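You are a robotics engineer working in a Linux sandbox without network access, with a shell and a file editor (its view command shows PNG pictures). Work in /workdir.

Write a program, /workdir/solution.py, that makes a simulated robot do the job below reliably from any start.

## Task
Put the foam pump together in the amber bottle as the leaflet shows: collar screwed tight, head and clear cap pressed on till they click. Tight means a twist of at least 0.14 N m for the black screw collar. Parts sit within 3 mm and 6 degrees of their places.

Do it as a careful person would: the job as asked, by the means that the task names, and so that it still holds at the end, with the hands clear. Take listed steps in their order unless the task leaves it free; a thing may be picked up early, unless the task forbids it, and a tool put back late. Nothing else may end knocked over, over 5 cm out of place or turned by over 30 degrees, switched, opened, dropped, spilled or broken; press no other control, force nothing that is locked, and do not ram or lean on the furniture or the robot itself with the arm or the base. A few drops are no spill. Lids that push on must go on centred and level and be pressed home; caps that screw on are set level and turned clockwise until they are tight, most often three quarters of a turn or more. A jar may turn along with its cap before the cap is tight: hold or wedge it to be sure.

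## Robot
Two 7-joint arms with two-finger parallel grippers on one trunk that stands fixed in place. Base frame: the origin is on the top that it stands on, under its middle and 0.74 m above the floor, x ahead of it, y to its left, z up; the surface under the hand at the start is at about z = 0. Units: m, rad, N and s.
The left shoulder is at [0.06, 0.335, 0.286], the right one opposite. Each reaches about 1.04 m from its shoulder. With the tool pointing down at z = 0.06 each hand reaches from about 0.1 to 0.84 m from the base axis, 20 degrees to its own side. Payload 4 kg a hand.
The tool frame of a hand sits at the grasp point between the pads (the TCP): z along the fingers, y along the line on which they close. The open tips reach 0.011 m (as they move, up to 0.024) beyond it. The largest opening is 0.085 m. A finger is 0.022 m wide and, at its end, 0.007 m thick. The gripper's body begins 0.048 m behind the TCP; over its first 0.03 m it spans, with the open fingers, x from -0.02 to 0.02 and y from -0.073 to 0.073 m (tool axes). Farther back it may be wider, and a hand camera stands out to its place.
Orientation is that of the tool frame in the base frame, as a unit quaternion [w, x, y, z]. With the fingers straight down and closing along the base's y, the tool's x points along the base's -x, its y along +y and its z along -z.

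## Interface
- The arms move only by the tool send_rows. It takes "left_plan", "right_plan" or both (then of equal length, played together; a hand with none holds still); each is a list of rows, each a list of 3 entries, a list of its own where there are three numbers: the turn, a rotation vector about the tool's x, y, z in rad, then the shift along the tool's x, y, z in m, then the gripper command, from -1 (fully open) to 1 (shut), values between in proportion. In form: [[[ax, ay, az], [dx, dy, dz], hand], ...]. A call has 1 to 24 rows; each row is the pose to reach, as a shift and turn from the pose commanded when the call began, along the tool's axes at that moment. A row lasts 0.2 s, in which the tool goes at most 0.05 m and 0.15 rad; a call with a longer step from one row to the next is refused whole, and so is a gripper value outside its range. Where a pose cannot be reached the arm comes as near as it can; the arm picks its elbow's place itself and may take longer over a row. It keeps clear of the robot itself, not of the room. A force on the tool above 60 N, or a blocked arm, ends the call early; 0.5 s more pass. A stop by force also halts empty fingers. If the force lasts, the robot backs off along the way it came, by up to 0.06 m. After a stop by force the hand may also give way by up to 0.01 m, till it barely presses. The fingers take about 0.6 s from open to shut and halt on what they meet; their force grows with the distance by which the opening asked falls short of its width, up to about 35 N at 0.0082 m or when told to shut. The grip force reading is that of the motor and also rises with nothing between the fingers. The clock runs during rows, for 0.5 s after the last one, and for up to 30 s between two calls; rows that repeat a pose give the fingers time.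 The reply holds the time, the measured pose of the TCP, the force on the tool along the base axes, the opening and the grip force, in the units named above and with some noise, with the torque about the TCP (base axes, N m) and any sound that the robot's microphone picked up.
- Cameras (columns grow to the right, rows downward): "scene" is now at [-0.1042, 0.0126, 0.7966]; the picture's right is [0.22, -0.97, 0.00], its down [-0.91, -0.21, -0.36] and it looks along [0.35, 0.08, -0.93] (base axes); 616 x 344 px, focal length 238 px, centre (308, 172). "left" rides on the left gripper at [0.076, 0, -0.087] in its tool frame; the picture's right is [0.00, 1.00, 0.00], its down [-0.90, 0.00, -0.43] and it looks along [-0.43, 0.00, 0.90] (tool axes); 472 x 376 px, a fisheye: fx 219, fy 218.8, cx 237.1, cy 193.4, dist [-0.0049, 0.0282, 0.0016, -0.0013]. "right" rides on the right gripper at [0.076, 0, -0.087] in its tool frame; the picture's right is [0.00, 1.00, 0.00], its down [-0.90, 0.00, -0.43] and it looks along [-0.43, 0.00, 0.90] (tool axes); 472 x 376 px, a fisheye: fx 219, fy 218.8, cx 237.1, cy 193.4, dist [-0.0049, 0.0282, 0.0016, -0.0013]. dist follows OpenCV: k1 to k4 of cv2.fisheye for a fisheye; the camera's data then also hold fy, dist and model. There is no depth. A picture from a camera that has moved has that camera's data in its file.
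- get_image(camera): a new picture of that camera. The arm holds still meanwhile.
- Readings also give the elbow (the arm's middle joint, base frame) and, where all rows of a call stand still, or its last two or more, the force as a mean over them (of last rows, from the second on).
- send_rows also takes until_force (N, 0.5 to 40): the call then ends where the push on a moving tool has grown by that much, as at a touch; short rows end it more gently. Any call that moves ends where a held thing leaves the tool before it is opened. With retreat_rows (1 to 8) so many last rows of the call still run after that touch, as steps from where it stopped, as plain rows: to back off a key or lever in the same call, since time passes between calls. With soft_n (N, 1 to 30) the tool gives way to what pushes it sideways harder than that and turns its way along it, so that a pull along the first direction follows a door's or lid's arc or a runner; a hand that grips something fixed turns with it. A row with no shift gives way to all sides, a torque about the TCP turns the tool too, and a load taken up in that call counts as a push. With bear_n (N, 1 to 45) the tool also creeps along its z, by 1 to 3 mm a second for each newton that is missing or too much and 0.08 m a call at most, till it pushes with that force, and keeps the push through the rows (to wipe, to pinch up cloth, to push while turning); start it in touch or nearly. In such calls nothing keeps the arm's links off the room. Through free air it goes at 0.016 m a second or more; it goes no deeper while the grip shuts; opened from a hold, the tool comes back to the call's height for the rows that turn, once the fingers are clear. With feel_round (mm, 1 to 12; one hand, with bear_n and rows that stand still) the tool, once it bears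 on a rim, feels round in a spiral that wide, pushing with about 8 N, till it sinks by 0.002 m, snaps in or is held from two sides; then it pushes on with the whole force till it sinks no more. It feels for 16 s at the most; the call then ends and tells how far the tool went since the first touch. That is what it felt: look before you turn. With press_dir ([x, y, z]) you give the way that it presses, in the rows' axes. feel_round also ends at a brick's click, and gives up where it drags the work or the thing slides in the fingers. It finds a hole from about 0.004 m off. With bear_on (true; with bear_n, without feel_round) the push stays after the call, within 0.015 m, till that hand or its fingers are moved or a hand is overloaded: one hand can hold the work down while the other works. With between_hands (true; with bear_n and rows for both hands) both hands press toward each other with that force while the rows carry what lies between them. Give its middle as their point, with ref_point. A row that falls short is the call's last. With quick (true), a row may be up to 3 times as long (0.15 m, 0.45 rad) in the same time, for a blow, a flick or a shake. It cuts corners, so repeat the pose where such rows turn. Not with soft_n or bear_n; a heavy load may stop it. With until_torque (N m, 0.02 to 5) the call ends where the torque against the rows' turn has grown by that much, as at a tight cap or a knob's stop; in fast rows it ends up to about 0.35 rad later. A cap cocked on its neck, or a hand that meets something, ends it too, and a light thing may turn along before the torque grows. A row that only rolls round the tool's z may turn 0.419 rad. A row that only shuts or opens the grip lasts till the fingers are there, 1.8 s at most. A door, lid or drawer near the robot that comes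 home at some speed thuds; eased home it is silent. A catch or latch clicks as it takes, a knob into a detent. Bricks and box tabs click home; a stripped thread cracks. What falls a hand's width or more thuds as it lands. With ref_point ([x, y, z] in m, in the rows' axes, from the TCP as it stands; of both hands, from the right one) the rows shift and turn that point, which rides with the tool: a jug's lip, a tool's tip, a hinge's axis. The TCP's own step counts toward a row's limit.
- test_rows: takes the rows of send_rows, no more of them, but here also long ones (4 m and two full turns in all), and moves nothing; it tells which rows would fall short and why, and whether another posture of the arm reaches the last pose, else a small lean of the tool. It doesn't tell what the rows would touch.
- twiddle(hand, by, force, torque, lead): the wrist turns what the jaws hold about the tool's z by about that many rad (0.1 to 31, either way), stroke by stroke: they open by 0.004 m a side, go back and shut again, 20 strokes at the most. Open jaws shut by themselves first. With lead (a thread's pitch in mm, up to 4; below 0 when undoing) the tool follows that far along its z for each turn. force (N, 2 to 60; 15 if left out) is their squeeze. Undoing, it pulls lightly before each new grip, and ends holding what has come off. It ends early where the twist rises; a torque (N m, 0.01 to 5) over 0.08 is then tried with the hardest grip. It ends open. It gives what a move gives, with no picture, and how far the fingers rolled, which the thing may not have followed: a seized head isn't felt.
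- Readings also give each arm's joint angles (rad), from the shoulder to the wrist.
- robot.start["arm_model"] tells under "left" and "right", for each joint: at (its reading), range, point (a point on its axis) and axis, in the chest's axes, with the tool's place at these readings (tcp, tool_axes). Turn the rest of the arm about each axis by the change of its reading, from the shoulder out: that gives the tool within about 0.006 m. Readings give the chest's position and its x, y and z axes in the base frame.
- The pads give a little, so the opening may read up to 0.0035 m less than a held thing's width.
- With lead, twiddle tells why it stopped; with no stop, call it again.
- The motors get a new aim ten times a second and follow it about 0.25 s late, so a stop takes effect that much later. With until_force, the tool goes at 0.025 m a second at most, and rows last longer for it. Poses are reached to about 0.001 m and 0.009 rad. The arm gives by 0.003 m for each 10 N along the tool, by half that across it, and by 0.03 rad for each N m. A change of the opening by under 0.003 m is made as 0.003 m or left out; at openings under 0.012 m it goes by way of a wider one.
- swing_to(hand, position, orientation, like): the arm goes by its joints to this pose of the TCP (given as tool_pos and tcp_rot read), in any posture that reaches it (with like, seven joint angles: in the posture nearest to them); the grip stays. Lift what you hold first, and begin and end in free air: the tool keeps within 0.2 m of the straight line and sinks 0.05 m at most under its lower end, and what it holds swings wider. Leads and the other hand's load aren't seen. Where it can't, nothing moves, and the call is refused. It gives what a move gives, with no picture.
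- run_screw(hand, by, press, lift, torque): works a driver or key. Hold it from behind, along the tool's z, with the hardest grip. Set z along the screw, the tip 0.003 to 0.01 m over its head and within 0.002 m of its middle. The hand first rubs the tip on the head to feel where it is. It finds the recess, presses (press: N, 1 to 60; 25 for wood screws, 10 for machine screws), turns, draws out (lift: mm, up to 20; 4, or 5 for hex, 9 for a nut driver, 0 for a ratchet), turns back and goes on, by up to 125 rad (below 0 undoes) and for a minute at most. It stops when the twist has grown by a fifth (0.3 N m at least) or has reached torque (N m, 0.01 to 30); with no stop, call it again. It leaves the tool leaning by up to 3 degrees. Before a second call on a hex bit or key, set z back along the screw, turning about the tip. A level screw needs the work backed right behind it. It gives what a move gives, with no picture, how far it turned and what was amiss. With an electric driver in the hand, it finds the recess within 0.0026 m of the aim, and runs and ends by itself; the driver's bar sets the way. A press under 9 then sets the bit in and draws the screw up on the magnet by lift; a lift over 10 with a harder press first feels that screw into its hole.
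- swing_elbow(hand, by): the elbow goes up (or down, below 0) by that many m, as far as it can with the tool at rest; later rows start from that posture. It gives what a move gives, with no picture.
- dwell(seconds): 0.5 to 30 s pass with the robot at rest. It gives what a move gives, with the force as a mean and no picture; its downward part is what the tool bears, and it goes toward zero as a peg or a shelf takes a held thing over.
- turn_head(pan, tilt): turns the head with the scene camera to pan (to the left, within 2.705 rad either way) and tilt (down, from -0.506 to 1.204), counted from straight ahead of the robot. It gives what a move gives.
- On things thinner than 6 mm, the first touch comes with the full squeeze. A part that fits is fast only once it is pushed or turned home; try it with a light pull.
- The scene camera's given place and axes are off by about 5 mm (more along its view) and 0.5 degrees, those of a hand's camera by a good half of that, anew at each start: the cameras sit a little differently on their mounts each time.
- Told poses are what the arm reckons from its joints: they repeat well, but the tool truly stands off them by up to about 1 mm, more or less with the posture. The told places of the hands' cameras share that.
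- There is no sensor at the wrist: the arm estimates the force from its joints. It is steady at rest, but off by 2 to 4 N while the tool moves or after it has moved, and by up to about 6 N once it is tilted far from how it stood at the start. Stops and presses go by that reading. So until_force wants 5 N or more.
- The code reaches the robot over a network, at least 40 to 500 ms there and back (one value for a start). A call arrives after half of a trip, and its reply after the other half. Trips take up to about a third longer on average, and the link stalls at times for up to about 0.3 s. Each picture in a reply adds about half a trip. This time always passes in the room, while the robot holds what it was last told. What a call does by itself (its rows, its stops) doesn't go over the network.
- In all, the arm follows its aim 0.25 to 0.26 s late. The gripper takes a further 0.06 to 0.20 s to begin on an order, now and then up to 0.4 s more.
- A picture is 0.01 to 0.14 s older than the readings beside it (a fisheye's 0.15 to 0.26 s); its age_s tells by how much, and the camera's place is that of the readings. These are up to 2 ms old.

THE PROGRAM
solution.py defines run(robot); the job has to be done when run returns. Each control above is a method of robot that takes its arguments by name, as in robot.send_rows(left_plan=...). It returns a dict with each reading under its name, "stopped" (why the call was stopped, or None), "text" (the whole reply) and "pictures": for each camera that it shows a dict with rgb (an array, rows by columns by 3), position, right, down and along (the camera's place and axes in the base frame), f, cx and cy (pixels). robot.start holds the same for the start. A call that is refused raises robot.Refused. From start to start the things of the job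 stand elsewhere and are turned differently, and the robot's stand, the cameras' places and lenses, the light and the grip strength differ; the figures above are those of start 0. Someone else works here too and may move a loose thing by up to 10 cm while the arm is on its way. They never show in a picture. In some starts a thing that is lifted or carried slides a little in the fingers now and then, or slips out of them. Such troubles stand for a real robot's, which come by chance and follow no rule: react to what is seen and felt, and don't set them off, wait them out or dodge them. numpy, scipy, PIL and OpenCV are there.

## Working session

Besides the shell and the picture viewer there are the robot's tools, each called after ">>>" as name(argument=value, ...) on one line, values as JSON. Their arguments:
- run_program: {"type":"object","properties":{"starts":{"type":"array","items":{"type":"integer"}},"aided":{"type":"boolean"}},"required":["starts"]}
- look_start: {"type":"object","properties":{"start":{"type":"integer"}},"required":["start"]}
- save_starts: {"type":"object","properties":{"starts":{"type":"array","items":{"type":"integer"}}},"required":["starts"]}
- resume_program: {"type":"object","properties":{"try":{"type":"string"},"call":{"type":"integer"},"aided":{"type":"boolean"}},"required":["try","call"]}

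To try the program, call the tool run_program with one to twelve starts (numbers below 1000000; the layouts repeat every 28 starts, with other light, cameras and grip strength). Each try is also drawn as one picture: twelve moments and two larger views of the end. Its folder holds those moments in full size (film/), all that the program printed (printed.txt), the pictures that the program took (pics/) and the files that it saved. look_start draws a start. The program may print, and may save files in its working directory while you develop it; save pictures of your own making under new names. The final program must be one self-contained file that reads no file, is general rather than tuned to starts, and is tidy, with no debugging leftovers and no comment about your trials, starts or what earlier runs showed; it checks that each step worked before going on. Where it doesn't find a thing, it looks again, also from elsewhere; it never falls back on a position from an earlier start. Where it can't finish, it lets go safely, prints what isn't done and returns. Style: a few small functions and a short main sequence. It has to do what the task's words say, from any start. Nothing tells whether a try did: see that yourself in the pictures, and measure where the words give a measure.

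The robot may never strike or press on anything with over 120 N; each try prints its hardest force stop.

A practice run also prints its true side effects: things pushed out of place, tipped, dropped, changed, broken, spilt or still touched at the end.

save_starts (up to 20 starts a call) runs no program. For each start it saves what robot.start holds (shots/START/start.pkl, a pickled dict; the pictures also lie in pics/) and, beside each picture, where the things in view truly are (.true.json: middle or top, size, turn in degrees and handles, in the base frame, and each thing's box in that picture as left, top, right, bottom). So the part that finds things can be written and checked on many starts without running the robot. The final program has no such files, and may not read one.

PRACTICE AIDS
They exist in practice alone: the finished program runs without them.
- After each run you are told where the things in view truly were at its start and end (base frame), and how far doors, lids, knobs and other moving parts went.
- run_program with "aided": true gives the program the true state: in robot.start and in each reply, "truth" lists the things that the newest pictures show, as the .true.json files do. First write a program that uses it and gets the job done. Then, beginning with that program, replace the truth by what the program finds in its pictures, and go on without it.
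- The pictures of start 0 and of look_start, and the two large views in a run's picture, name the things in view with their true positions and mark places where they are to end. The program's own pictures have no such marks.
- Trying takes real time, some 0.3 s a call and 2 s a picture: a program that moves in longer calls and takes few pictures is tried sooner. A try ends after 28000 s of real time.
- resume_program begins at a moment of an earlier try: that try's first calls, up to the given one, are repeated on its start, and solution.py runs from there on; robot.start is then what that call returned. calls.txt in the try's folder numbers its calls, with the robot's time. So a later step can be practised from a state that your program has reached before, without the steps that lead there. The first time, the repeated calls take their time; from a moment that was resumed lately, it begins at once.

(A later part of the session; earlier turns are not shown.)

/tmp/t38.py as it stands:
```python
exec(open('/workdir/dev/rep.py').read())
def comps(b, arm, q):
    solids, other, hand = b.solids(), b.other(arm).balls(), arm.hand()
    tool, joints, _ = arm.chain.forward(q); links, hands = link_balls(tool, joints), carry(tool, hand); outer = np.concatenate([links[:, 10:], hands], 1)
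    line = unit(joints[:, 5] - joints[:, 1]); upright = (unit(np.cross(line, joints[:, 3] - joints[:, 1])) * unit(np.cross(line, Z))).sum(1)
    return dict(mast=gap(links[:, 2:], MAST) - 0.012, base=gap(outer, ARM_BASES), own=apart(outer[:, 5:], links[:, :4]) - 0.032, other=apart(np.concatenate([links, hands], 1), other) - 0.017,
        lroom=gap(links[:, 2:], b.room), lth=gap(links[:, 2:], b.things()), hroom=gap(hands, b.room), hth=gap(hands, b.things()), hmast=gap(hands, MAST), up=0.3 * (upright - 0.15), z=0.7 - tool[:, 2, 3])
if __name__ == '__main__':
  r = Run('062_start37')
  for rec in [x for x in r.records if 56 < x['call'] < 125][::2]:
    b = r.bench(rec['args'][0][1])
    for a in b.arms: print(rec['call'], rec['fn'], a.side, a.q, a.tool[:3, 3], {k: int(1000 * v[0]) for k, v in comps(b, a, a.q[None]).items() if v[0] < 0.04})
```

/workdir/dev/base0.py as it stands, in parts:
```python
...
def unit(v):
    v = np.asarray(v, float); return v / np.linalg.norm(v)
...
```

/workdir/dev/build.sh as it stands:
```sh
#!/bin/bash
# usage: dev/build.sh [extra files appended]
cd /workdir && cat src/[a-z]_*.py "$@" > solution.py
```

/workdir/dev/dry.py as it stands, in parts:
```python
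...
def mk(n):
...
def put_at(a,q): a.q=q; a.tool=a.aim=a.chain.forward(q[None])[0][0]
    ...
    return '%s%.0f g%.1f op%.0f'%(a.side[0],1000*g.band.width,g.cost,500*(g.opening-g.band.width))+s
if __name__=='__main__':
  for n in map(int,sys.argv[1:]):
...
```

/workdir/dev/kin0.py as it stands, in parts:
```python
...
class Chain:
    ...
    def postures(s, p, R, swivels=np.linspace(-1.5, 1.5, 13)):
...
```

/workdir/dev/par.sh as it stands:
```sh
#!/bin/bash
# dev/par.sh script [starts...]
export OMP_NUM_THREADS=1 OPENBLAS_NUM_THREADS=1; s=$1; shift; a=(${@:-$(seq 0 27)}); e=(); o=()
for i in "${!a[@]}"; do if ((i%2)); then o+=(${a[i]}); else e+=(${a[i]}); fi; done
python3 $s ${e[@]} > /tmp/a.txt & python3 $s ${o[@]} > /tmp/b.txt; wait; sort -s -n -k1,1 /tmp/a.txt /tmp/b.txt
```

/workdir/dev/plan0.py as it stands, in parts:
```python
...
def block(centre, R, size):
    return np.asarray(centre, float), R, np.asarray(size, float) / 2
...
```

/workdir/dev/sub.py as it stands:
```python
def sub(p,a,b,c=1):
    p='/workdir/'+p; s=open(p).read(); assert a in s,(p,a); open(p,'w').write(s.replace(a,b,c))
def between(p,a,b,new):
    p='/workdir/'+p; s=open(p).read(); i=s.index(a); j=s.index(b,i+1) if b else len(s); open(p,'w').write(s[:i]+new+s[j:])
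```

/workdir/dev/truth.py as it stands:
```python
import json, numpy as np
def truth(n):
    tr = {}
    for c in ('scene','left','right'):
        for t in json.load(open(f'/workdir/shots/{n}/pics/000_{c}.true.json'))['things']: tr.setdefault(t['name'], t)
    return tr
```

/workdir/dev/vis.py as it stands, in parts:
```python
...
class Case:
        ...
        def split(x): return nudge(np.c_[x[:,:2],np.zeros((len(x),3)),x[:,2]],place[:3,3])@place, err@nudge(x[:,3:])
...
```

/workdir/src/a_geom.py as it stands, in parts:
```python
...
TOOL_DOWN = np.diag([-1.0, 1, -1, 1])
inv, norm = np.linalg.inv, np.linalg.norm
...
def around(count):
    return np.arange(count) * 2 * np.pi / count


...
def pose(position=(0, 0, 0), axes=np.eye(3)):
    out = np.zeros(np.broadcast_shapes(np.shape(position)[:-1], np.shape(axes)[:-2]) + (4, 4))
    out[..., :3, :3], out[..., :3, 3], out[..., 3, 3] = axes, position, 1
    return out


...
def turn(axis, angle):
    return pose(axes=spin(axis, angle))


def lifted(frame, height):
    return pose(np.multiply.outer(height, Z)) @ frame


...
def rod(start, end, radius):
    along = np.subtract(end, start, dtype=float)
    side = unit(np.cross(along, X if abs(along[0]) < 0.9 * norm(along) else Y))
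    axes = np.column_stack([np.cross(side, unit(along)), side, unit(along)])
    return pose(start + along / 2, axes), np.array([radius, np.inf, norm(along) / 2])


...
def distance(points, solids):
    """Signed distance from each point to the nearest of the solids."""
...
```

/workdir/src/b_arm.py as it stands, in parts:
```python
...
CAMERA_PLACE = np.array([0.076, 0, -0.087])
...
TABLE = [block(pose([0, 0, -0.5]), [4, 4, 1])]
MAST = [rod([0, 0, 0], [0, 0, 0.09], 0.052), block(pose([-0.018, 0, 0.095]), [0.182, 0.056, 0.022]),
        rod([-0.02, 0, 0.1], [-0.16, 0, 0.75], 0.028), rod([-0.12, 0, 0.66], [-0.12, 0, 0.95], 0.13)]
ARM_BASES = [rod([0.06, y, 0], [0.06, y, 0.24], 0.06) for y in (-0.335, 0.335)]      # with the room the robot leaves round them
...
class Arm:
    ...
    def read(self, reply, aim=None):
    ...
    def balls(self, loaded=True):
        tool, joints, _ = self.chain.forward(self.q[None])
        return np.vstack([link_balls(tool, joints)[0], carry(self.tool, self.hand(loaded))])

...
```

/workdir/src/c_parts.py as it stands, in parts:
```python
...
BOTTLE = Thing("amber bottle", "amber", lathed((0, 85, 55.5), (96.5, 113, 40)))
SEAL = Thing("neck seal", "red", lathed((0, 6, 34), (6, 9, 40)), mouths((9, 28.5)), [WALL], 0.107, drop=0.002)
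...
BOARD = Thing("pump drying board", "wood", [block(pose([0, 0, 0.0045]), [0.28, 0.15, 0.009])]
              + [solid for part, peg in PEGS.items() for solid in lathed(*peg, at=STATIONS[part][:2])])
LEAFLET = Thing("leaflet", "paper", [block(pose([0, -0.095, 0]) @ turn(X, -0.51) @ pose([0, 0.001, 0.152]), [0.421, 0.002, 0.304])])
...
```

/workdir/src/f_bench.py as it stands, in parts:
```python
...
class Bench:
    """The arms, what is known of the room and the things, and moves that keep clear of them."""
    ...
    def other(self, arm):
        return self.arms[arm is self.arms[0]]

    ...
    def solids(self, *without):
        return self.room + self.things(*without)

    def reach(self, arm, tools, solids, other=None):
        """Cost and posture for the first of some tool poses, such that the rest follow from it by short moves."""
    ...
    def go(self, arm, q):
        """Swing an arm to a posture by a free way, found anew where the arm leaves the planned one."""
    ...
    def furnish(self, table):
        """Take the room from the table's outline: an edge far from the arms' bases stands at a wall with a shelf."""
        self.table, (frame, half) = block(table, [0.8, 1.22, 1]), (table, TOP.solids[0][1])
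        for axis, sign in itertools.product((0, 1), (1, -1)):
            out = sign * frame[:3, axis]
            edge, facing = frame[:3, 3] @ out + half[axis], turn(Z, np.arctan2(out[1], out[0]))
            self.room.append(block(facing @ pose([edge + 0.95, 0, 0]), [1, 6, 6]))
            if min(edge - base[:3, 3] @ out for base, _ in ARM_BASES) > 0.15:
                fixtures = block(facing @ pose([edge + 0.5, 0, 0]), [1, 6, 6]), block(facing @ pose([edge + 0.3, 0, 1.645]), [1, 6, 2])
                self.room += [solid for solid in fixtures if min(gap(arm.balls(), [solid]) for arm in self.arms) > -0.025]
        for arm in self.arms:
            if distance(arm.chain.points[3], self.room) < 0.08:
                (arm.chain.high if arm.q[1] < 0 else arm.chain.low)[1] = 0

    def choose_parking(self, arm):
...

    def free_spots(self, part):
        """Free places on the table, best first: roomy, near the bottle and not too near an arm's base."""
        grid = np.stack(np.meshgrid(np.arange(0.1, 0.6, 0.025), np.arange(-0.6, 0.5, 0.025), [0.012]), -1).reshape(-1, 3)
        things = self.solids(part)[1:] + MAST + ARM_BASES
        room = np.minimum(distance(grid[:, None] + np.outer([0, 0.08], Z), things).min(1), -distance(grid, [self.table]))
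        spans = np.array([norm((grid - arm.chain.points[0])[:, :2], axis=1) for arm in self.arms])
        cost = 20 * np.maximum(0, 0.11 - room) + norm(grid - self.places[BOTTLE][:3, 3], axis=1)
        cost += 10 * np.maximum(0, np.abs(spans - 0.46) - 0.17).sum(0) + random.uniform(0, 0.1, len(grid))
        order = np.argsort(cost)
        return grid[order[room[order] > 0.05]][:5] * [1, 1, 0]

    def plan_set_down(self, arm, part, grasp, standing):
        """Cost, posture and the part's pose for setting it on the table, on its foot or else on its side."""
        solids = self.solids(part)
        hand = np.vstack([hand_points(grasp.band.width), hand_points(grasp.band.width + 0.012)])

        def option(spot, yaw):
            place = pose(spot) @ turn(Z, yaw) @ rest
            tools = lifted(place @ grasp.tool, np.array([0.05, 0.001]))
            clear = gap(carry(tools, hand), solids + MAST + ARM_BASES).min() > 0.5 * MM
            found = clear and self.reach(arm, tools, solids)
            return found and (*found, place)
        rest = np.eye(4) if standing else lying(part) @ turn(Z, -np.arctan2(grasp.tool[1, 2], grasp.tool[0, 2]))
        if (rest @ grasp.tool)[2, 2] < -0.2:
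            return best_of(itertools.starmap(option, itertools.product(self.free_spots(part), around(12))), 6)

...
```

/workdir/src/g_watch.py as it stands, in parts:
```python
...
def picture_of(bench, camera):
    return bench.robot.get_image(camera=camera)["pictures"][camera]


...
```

```bash
cd /workdir && ls src dev dev/found | head -120 | tr '\n' ' '; ls /tmp/*.py /tmp/*.pkl 2>/dev/null | tr '\n' ' '; ls -la runs/062_start28 runs/062_start37; grep -c "def hints" src/g_watch.py; grep -n "def twist_collar" src/h_task.py
```

```text
dev: aid.py aid0.py base0.py build.sh calib.py calib0.pkl calib1.pkl cam.py draw.py dry.py ds.py exp1.py exp10.py exp11.py exp12.py exp13.py exp14.py exp15.py exp16.py exp17.py exp2.py exp3.py exp4.py exp5.py exp6.py exp7.py exp8.py exp9.py found holdtest.py hook.py kin0.py mock0.py mont.py par.sh plan0.py plantest.py rep.py resume.py resume.txt show.sh sub.py t.py t2.py t24.pkl t3.py tdims.py tparts.py truth.py tscene.py util0.py vis.py  dev/found: found0.pkl found1.pkl found10.pkl found11.pkl found12.pkl found13.pkl found14.pkl found15.pkl found16.pkl found17.pkl found18.pkl found19.pkl found2.pkl found20.pkl found21.pkl found22.pkl found23.pkl found24.pkl found25.pkl found26.pkl found27.pkl found3.pkl found4.pkl found5.pkl found6.pkl found7.pkl found8.pkl found9.pkl  src: a_geom.py b_arm.py c_parts.py d_vision.py e_plan.py f_bench.py g_watch.py h_task.py /tmp/a.py /tmp/bear_051_start19.pkl /tmp/bear_051_start2.pkl /tmp/bear_051_start24.pkl /tmp/bear_051_start4.pkl /tmp/cases_4.pkl /tmp/cases_5.pkl /tmp/col.pkl /tmp/e.py /tmp/e1.py /tmp/e2.py /tmp/e3.py /tmp/e4.py /tmp/e5.py /tmp/e6.py /tmp/found0.pkl /tmp/found1.pkl /tmp/found10.pkl /tmp/found11.pkl /tmp/found12.pkl /tmp/found13.pkl /tmp/found14.pkl /tmp/found15.pkl /tmp/found16.pkl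 /tmp/found17.pkl /tmp/found18.pkl /tmp/found19.pkl /tmp/found2.pkl /tmp/found20.pkl /tmp/found21.pkl /tmp/found22.pkl /tmp/found23.pkl /tmp/found24.pkl /tmp/found25.pkl /tmp/found26.pkl /tmp/found27.pkl /tmp/found3.pkl /tmp/found4.pkl /tmp/found5.pkl /tmp/found6.pkl /tmp/found7.pkl /tmp/found8.pkl /tmp/found9.pkl /tmp/pl.py /tmp/r51_30.pkl /tmp/r51_35.pkl /tmp/r55_0.pkl /tmp/r55_1.pkl /tmp/r57_28.pkl /tmp/r57_32.pkl /tmp/rel_051_start19.pkl /tmp/rel_051_start2.pkl /tmp/rel_051_start24.pkl /tmp/rel_051_start4.pkl /tmp/t.py /tmp/t1.py /tmp/t10.py /tmp/t2.py /tmp/t20.py /tmp/t21.py /tmp/t22.py /tmp/t23.py /tmp/t24.py /tmp/t25.py /tmp/t26.py /tmp/t27.py /tmp/t28.py /tmp/t29.py /tmp/t3.py /tmp/t30.py /tmp/t31.py /tmp/t32.py /tmp/t33.py /tmp/t34.py /tmp/t35.py /tmp/t36.py /tmp/t37.py /tmp/t38.py /tmp/t39.py /tmp/t4.py /tmp/t40.py /tmp/t5.py /tmp/t50.py /tmp/t51.py /tmp/t52.py /tmp/t53.py /tmp/t54.py /tmp/t55.py /tmp/t56.py /tmp/t57.py /tmp/t58.py /tmp/t6.py /tmp/t60.py /tmp/t7.py /tmp/t8.py /tmp/t9.py /tmp/v.py runs/062_start28:
total 30012
drwxr-xr-x   2 agent agent     4096 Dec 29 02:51 .
drwxr-xr-x 125 agent agent     4096 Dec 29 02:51 ..
-rw-r--r--   1 agent agent     9944 Jan  1  1970 calls.txt
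-rw-r--r--   1 agent agent  1278548 Jan  1  1970 film.png
-rw-r--r--   1 agent agent    16378 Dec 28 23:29 log.txt
-rw-r--r--   1 agent agent      520 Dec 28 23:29 printed.txt
-rw-r--r--   1 agent agent 29305441 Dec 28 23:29 records.pkl
-rw-r--r--   1 agent agent    98702 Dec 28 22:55 solution.py

runs/062_start37:
total 26560
drwxr-xr-x   2 agent agent     4096 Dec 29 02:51 .
drwxr-xr-x 125 agent agent     4096 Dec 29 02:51 ..
-rw-r--r--   1 agent agent    11572 Jan  1  1970 calls.txt
-rw-r--r--   1 agent agent  1322881 Jan  1  1970 film.png
-rw-r--r--   1 agent agent    20145 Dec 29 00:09 log.txt
-rw-r--r--   1 agent agent      246 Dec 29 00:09 printed.txt
-rw-r--r--   1 agent agent 25725838 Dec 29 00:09 records.pkl
-rw-r--r--   1 agent agent    98702 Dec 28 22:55 solution.py
1
166:def twist_collar(bench, arm):
```

```bash
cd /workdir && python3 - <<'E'
exec(open('dev/sub.py').read())
f='src/f_bench.py'
sub(f,'''            if distance(arm.chain.points[3], self.room) < 0.08:
                (arm.chain.high if arm.q[1] < 0 else arm.chain.low)[1] = 0
''','''            for joint in (1, 2) if distance(arm.chain.points[3], self.room) < 0.08 else ():      # it can't straighten up to change sides
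                (arm.chain.high if arm.q[joint] < 0 else arm.chain.low)[joint] = 0
''')
sub(f,'''    def free_spots(self, part):
        """Free places on the table, best first: roomy, near the bottle and not too near an arm's base."""''','''    def free_spots(self, arm, part):
        """Free places on the table, best first: roomy, near the bottle and in easy reach, above all of this arm."""''')
sub(f,'''        spans = np.array([norm((grid - arm.chain.points[0])[:, :2], axis=1) for arm in self.arms])''','''        spans = np.array([norm((grid - own.chain.points[0])[:, :2], axis=1) for own in (arm, self.other(arm))])''')
sub(f,'''cost += 10 * np.maximum(0, np.abs(spans - 0.46) - 0.17).sum(0) +''','''cost += [10, 1] @ np.maximum(0, np.abs(spans - 0.46) - 0.17) +''')
sub(f,'self.free_spots(part)','self.free_spots(arm, part)')
sub('src/b_arm.py','rod([-0.12, 0, 0.66], [-0.12, 0, 0.95], 0.13)]','rod([-0.12, 0, 0.66], [-0.12, 0, 0.95], 0.13),\n        block(pose([-0.6, 0, 0.5]), [1, 0.02, 1])]      # no arm reaches round behind it')
E
grep -n "MAST" src/*.py | cut -c1-170; time dev/par.sh /tmp/t60.py 4 5 9 10 11 12 15 | cut -c1-260
```

```text
src/b_arm.py:9:MAST = [rod([0, 0, 0], [0, 0, 0.09], 0.052), block(pose([-0.018, 0, 0.095]), [0.182, 0.056, 0.022]),
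src/b_arm.py:199:        return np.min([gap(links[:, 2:], MAST) - 0.012, gap(outer, ARM_BASES), apart(outer[:, 5:], links[:, :4]) - 0.032,
src/b_arm.py:200:                       apart(np.concatenate([links, hands], 1), other) - 0.017, gap(links[:, 2:], solids), gap(hands, solids + MAST),
src/e_plan.py:60:    solids = nearby(solids + MAST + ARM_BASES, place[:3, 3], 0.3)
src/f_bench.py:145:            clear = first_hit(eye, -frame[None, :3, 2], screens + MAST + ARM_BASES)[0] > span - 0.04 and gap(hand, solids + MAST + ARM_BASES) > 0.025
src/f_bench.py:169:            found = gap(carry(tools, hand), solids + MAST + ARM_BASES).min() > 0.008 and self.reach(arm, tools, solids)
src/f_bench.py:192:        things = self.solids(part)[1:] + MAST + ARM_BASES
src/f_bench.py:208:            clear = gap(carry(tools, hand), solids + MAST + ARM_BASES).min() > 0.5 * MM
src/f_bench.py:244:            found = gap(carry(way, hand_balls(OPEN)), solids + MAST + ARM_BASES).min() > 0.004 and self.reach(arm, way, solids)
src/g_watch.py:52:    others, shape = MAST[:3] + ARM_BASES + bench.things(thing) + screens, assembly(bench) if thing is BOTTLE else thing
src/g_watch.py:70:    places, others = {}, MAST[:3] + ARM_BASES
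src/g_watch.py:230:    matches = [Match(part, view, MAST[:3] + ARM_BASES + bench.things(BOTTLE), below) for view in views]
4 36s  | seal:NOPLAN | barr:r28 g2.3 op9 | spri:r10 g1.7 op9 | pist:r14 g0.1 op9 | coll:r47 g0.3 op9 hold r | inse:r9 g0.6 op9 | head:r24 g1.5 op9 lie r20 g1.1 op9 | cap:r46 g0.2 op9
5 19s  | seal:l10 g4.5 op5 | barr:l28 g2.4 op9 | spri:l10 g1.7 op9 | pist:l22 g1.6 op4 lie r14 g1.6 op9 | coll:l47 g0.1 op9 hold r | inse:r9 g0.6 op9 | head:r30 g2.2 op9 | cap:l46 g0.2 op9
9 10s  | seal:l10 g4.5 op5 | barr:r28 g2.3 op9 | spri:l10 g1.7 op9 | pist:l14 g0.1 op9 | coll:l47 g0.1 op9 NOHOLD | inse:r9 g0.6 op9 | head:r20 g1.1 op9 | cap:l46 g0.2 op9
10 31s  | seal:l10 g4.5 op5 stand l10 g4.0 op5 stand l10 g4.0 op5 stand  | barr:r28 g2.4 op9 | spri:l10 g1.7 op9 | pist:l14 g0.1 op9 | coll:l47 g0.2 op9 NOHOLD | inse:r9 g0.6 op9 | head:r24 g2.6 op4 lie r20 g1.1 op9 | cap:l46 g0.2 op9
11 9s  | seal:l10 g4.5 op5 | barr:r28 g2.3 op9 | spri:l10 g1.7 op9 | pist:l14 g0.3 op9 | coll:l47 g0.2 op9 NOHOLD | inse:r9 g0.6 op9 | head:r20 g2.5 op4 | cap:r46 g0.2 op9
12 13s  | seal:l10 g4.5 op5 | barr:r28 g2.4 op9 | spri:r10 g1.7 op9 | pist:l14 g0.1 op9 | coll:l47 g0.2 op9 hold r | inse:r9 g0.6 op9 | head:r20 g1.6 op9 | cap:r46 g0.2 op9
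15 10s  | seal:l10 g4.5 op5 | barr:l28 g2.3 op9 | spri:l10 g1.7 op9 | pist:l14 g0.1 op9 | coll:l47 g0.1 op9 NOHOLD | inse:r9 g0.6 op9 | head:r20 g1.2 op6 | cap:l46 g0.2 op9
real	1m6.311s
user	2m7.414s
sys	0m0.752s
```

```bash
cd /workdir && cat > /tmp/t61.py <<'E'
exec(open('/workdir/dev/dry.py').read().split("if __name__=='__main__':")[0])
np.set_printoptions(precision=2, suppress=True, linewidth=200)
exec(open('/tmp/t38.py').read().split('\n',1)[1].split("if __name__")[0])
for n in map(int,sys.argv[1:]):
    b=mk(n); a,o=b.arms
    for x in b.arms: put_at(x,b.parking[x])
    print(n,'bottle',b.places[BOTTLE][:2,3].round(3),'board',b.places[BOARD][:2,3].round(3),'seal',b.places[SEAL][:2,3].round(3),'leaflet',b.places[LEAFLET][:2,3], 'right park',o.q,o.tool[:3,3])
    B=b.places[BOTTLE]; a.width=.05
    for what,pl,h in (('bottle',B,.18),('seal',b.places[SEAL],.03)):
      rows=[]
      for yaw in around(12):
        tool=lifted(pl,h)@turn(Z,yaw)@TOOL_DOWN
        q=a.chain.postures(tool)
        if len(q):
            c=comps(b,a,q); c.pop('hth'); m=np.min(list(c.values()),0); i=m.argmax()
            rows.append((m[i],'%s yaw %3.0f n %d %s %s'%(what,np.degrees(yaw),len(q),q[i],{k:int(1000*v[i]) for k,v in c.items() if v[i]<.04})))
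      for r in sorted(rows)[::-1][:2]: print(n,'   ',r[1])
E
dev/par.sh /tmp/t61.py 4 5 9 10 11 12 15
```

```text
4 bottle [ 0.18 -0.24] board [ 0.3  -0.39] seal [ 0.2  -0.35] leaflet [0.2  0.07] right park [-0.15 -1.04  1.53  1.86 -0.51  1.14 -2.4 ] [ 0.04 -0.69  0.46]
4     bottle yaw 270 n 12 [-1.66 -0.75 -2.83  1.18 -0.22  1.24 -2.72] {'mast': 20, 'other': 23, 'lth': 20}
4     bottle yaw 180 n 12 [-1.66 -0.75 -2.83  1.18 -0.22  1.24 -1.15] {'mast': 20, 'other': 23, 'lth': 20}
4     seal yaw  60 n 12 [-1.74 -1.18 -2.9   0.66 -0.23  1.31  1.6 ] {'base': -13, 'other': 2, 'lth': -13, 'hroom': 29}
4     seal yaw  90 n 12 [-1.74 -1.18 -2.9   0.66 -0.23  1.31  1.08] {'base': 0, 'other': 12, 'lth': -13, 'hroom': 29}
5 bottle [ 0.17 -0.22] board [ 0.29 -0.39] seal [ 0.19 -0.34] leaflet [0.3  0.04] right park [-0.21 -0.94  1.44  1.74 -0.33  1.24 -2.5 ] [ 0.01 -0.68  0.46]
5     bottle yaw 210 n 12 [-1.63 -0.7  -2.81  1.27 -0.23  1.2  -1.66] {'mast': 6, 'other': 18}
5     bottle yaw 180 n 12 [-1.63 -0.7  -2.81  1.27 -0.23  1.2  -1.13] {'mast': 6, 'other': 27}
5     seal yaw 270 n 12 [-1.73 -1.15 -2.9   0.75 -0.23  1.26 -1.96] {'base': 19, 'other': 13, 'hroom': 29}
5     seal yaw 180 n 9 [-1.73 -1.15 -2.9   0.75 -0.23  1.26 -0.39] {'base': 17, 'other': 13, 'hroom': 29}
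9 bottle [ 0.16 -0.23] board [ 0.31 -0.39] seal [ 0.2  -0.36] leaflet [ 0.32 -0.02] right park [-0.2  -1.04  1.55  1.88 -0.62  1.11 -2.39] [ 0.02 -0.7   0.48]
9     bottle yaw 270 n 12 [-1.62 -0.73 -2.82  1.22 -0.22  1.22 -2.78] {'mast': 9, 'base': 35, 'other': 16}
9     bottle yaw 180 n 12 [-1.62 -0.73 -2.82  1.22 -0.22  1.22 -1.21] {'mast': 9, 'base': 33, 'other': 17}
9     seal yaw 180 n 12 [-1.76 -1.22 -2.91  0.57 -0.23  1.36 -0.57] {'base': 27, 'other': 27, 'hroom': 29}
9     seal yaw 240 n 12 [-1.65 -1.27 -2.44  0.56  2.47 -1.44  1.64] {'base': 27, 'other': 27, 'hroom': 29}
10 bottle [ 0.12 -0.21] board [ 0.28 -0.4 ] seal [ 0.18 -0.35] leaflet [ 0.31 -0.03] right park [-0.06 -1.04  1.55  1.86 -0.48  1.14 -2.6 ] [ 0.07 -0.69  0.44]
10     bottle yaw 240 n 12 [-1.38 -0.72 -2.49  1.34  2.7  -1.23  1.02] {'mast': -10, 'base': 37, 'other': 0}
10     bottle yaw 270 n 12 [-1.38 -0.72 -2.49  1.34  2.7  -1.23  0.5 ] {'mast': -10, 'other': 4}
10     seal yaw 270 n 12 [-1.72 -1.19 -2.9   0.66 -0.23  1.31 -2.02] {'base': 9, 'other': 5, 'hroom': 29}
10     seal yaw 180 n 11 [-1.72 -1.19 -2.9   0.66 -0.23  1.31 -0.45] {'base': 11, 'other': 5, 'hroom': 29}
11 bottle [ 0.16 -0.2 ] board [ 0.29 -0.41] seal [ 0.19 -0.36] leaflet [0.31 0.03] right park [-0.22 -0.98  1.46  1.79 -0.28  1.14 -2.19] [-0.   -0.7   0.43]
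11     bottle yaw 180 n 12 [-1.62 -0.67 -2.8   1.34 -0.23  1.17 -1.12] {'mast': 0, 'other': 33}
11     bottle yaw 210 n 12 [-1.62 -0.67 -2.8   1.34 -0.23  1.17 -1.64] {'mast': 0, 'other': 29}
11     seal yaw 180 n 12 [-1.65 -1.29 -2.44  0.51 -0.67  1.46 -0.42] {'base': 14, 'other': 15, 'lth': 31, 'hroom': 29}
11     seal yaw 240 n 12 [-1.65 -1.29 -2.44  0.51  2.47 -1.46  1.67] {'base': 14, 'other': 14, 'lth': 31, 'hroom': 29}
12 bottle [ 0.17 -0.2 ] board [ 0.3  -0.39] seal [ 0.19 -0.35] leaflet [0.27 0.05] right park [-0.03 -1.04  1.54  1.86 -0.46  1.07 -2.54] [ 0.08 -0.71  0.44]
12     bottle yaw  30 n 12 [-1.62 -0.68 -2.8   1.33 -0.23  1.17  1.62] {'mast': 2, 'other': 8}
12     bottle yaw   0 n 12 [-1.62 -0.68 -2.8   1.33 -0.23  1.17  2.14] {'mast': 2, 'other': 30}
12     seal yaw 180 n 12 [-1.67 -1.2  -2.66  0.66 -0.46  1.34 -0.49] {'base': 14, 'other': 11, 'lth': 12, 'hroom': 29}
12     seal yaw 240 n 12 [-1.56 -1.28 -2.2   0.65  2.25 -1.46  1.72] {'mast': 32, 'base': 10, 'other': 11, 'lth': 14, 'hroom': 29}
15 bottle [ 0.16 -0.22] board [ 0.3  -0.39] seal [ 0.2  -0.34] leaflet [ 0.33 -0.  ] right park [ 0.07 -0.8   1.35  1.49 -0.07  1.59 -2.53] [ 0.06 -0.66  0.46]
15     bottle yaw 330 n 11 [-1.63 -0.71 -2.82  1.26 -0.22  1.21  2.45] {'mast': 8, 'base': 27, 'other': 9}
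15     bottle yaw 270 n 12 [-1.63 -0.71 -2.82  1.26 -0.22  1.21 -2.79] {'mast': 8, 'other': 24}
15     seal yaw 180 n 9 [-1.74 -1.15 -2.9   0.75 -0.23  1.26 -0.39] {'base': 26, 'other': 21, 'hroom': 29}
15     seal yaw 270 n 12 [-1.74 -1.15 -2.9   0.75 -0.23  1.26 -1.96] {'base': 28, 'other': 21, 'hroom': 29}
```

```bash
cd /workdir && cat > dev/exp18.py <<'E'

def run(robot):
    import pickle
    b = Bench(robot); a = b.arms[1]; pics = []
    robot.turn_head(pan=0, tilt=1.2)
    for eye in ([0.2, -0.2, 0.55], [0.02, -0.33, 0.6], [0.3, -0.05, 0.6]):
        eye = np.array(eye); z = unit(np.array([-0.11, 0, 0.72]) - eye); best = None
        for roll in around(12):
            x = unit(np.cross(z, Z)); frame = pose(eye, np.column_stack([x, np.cross(z, x), z])) @ turn(Z, roll) @ turn(Y, 0.44) @ pose(-CAMERA_PLACE)
            p = b.reach(a, [frame], b.solids() + [block(pose([0, 0, .15]), [2, 2, .3])][:0], b.other(a).balls())
            if p and (best is None or p[0] < best[0]): best = p
        print(eye, best)
        if best:
            b.room = TABLE + [block(pose([.45, .2, .14]), [.4, .7, .28]), block(pose([.2, 0, .07]), [.3, .7, .14]), block(pose([1.23, 0, 0]), [1, 6, 6]), block(pose([1.03, 0, 1.645]), [1, 6, 2])]
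            try: b.go(a, best[1]); pics.append(picture_of(b, 'right'))
            except Trouble as e: print(e)
    pickle.dump(pics, open('head.pkl', 'wb'))
E
dev/build.sh dev/exp18.py
```

```text
(no output)
```

>>> run_program(starts=[19], aided=true)

```text
start 19: the program ran to its end; ended at 47 s after 16 calls; force stops 0; side effects: none; picture: runs/063_start19/film.png
truly, at the start (base frame, m): amber bottle middle [0.197, 0.152, 0.057], turned -123.0 degrees; neck seal middle [0.112, 0.015, 0.026], turned -90.0 degrees; pump barrel middle [0.192, -0.195, 0.072], turned -90.0 degrees; pump spring middle [0.112, -0.055, 0.035], turned -90.0 degrees; teal piston middle [0.22, 0.098, 0.009], turned -4.0 degrees; yellow gauze insert middle [0.112, -0.125, 0.031], turned -90.0 degrees; black screw collar middle [0.192, -0.055, 0.028], turned -90.0 degrees; white pump head middle [0.057, -0.156, 0.011], turned -177.0 degrees; clear dust cap middle [0.192, -0.125, 0.036], turned -90.0 degrees; leaflet middle [0.435, 0.272, 0.133], turned -89.0 degrees
truly, at the end (base frame, m): amber bottle middle [0.197, 0.152, 0.057], turned -123.0 degrees; neck seal middle [0.112, 0.015, 0.026], turned -90.0 degrees; pump barrel middle [0.192, -0.195, 0.072], turned -90.0 degrees; pump spring middle [0.112, -0.055, 0.035], turned -90.0 degrees; teal piston middle [0.22, 0.098, 0.009], turned -4.0 degrees; yellow gauze insert middle [0.112, -0.125, 0.031], turned -90.0 degrees; black screw collar middle [0.192, -0.055, 0.028], turned -90.0 degrees; white pump head middle [0.057, -0.156, 0.011], turned -177.0 degrees; clear dust cap middle [0.192, -0.125, 0.036], turned -90.0 degrees; leaflet middle [0.435, 0.272, 0.133], turned -89.0 degrees
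[ 0.2  -0.2   0.55] (np.float64(0.20964703328120032), array([-0.98790928,  0.75634791, -1.89169175,  1.74547239, -0.85545603,
        1.63239015, -1.65742184]))
[ 0.02 -0.33  0.6 ] (np.float64(0.5497165984928969), array([-0.66828526,  0.70667609,  2.267884  ,  1.98301314,  1.14573483,
        1.68078733,  2.62621216]))
[ 0.3  -0.05  0.6 ] (np.float64(0.4755827899078195), array([-0.27478221,  0.9100642 , -1.27366968,  1.93731831, -1.26119429,
        1.66091246,  1.42444503]))
```

```bash
cd /workdir; ls; wc -l src/*; ls runs/063_start19 runs/063_start19/pics
```

```text
dev
pics
runs
shots
solution.py
src
start0
  136 src/a_geom.py
  239 src/b_arm.py
  104 src/c_parts.py
  299 src/d_vision.py
   81 src/e_plan.py
  252 src/f_bench.py
  264 src/g_watch.py
  256 src/h_task.py
 1631 total
runs/063_start19:
calls.txt
film
film.png
head.pkl
pics
printed.txt
solution.py

runs/063_start19/pics:
000_left.json
000_left.png
000_right.json
000_right.png
000_scene.json
000_scene.png
006_right.json
006_right.png
013_right.json
013_right.png
022_right.json
022_right.png
```

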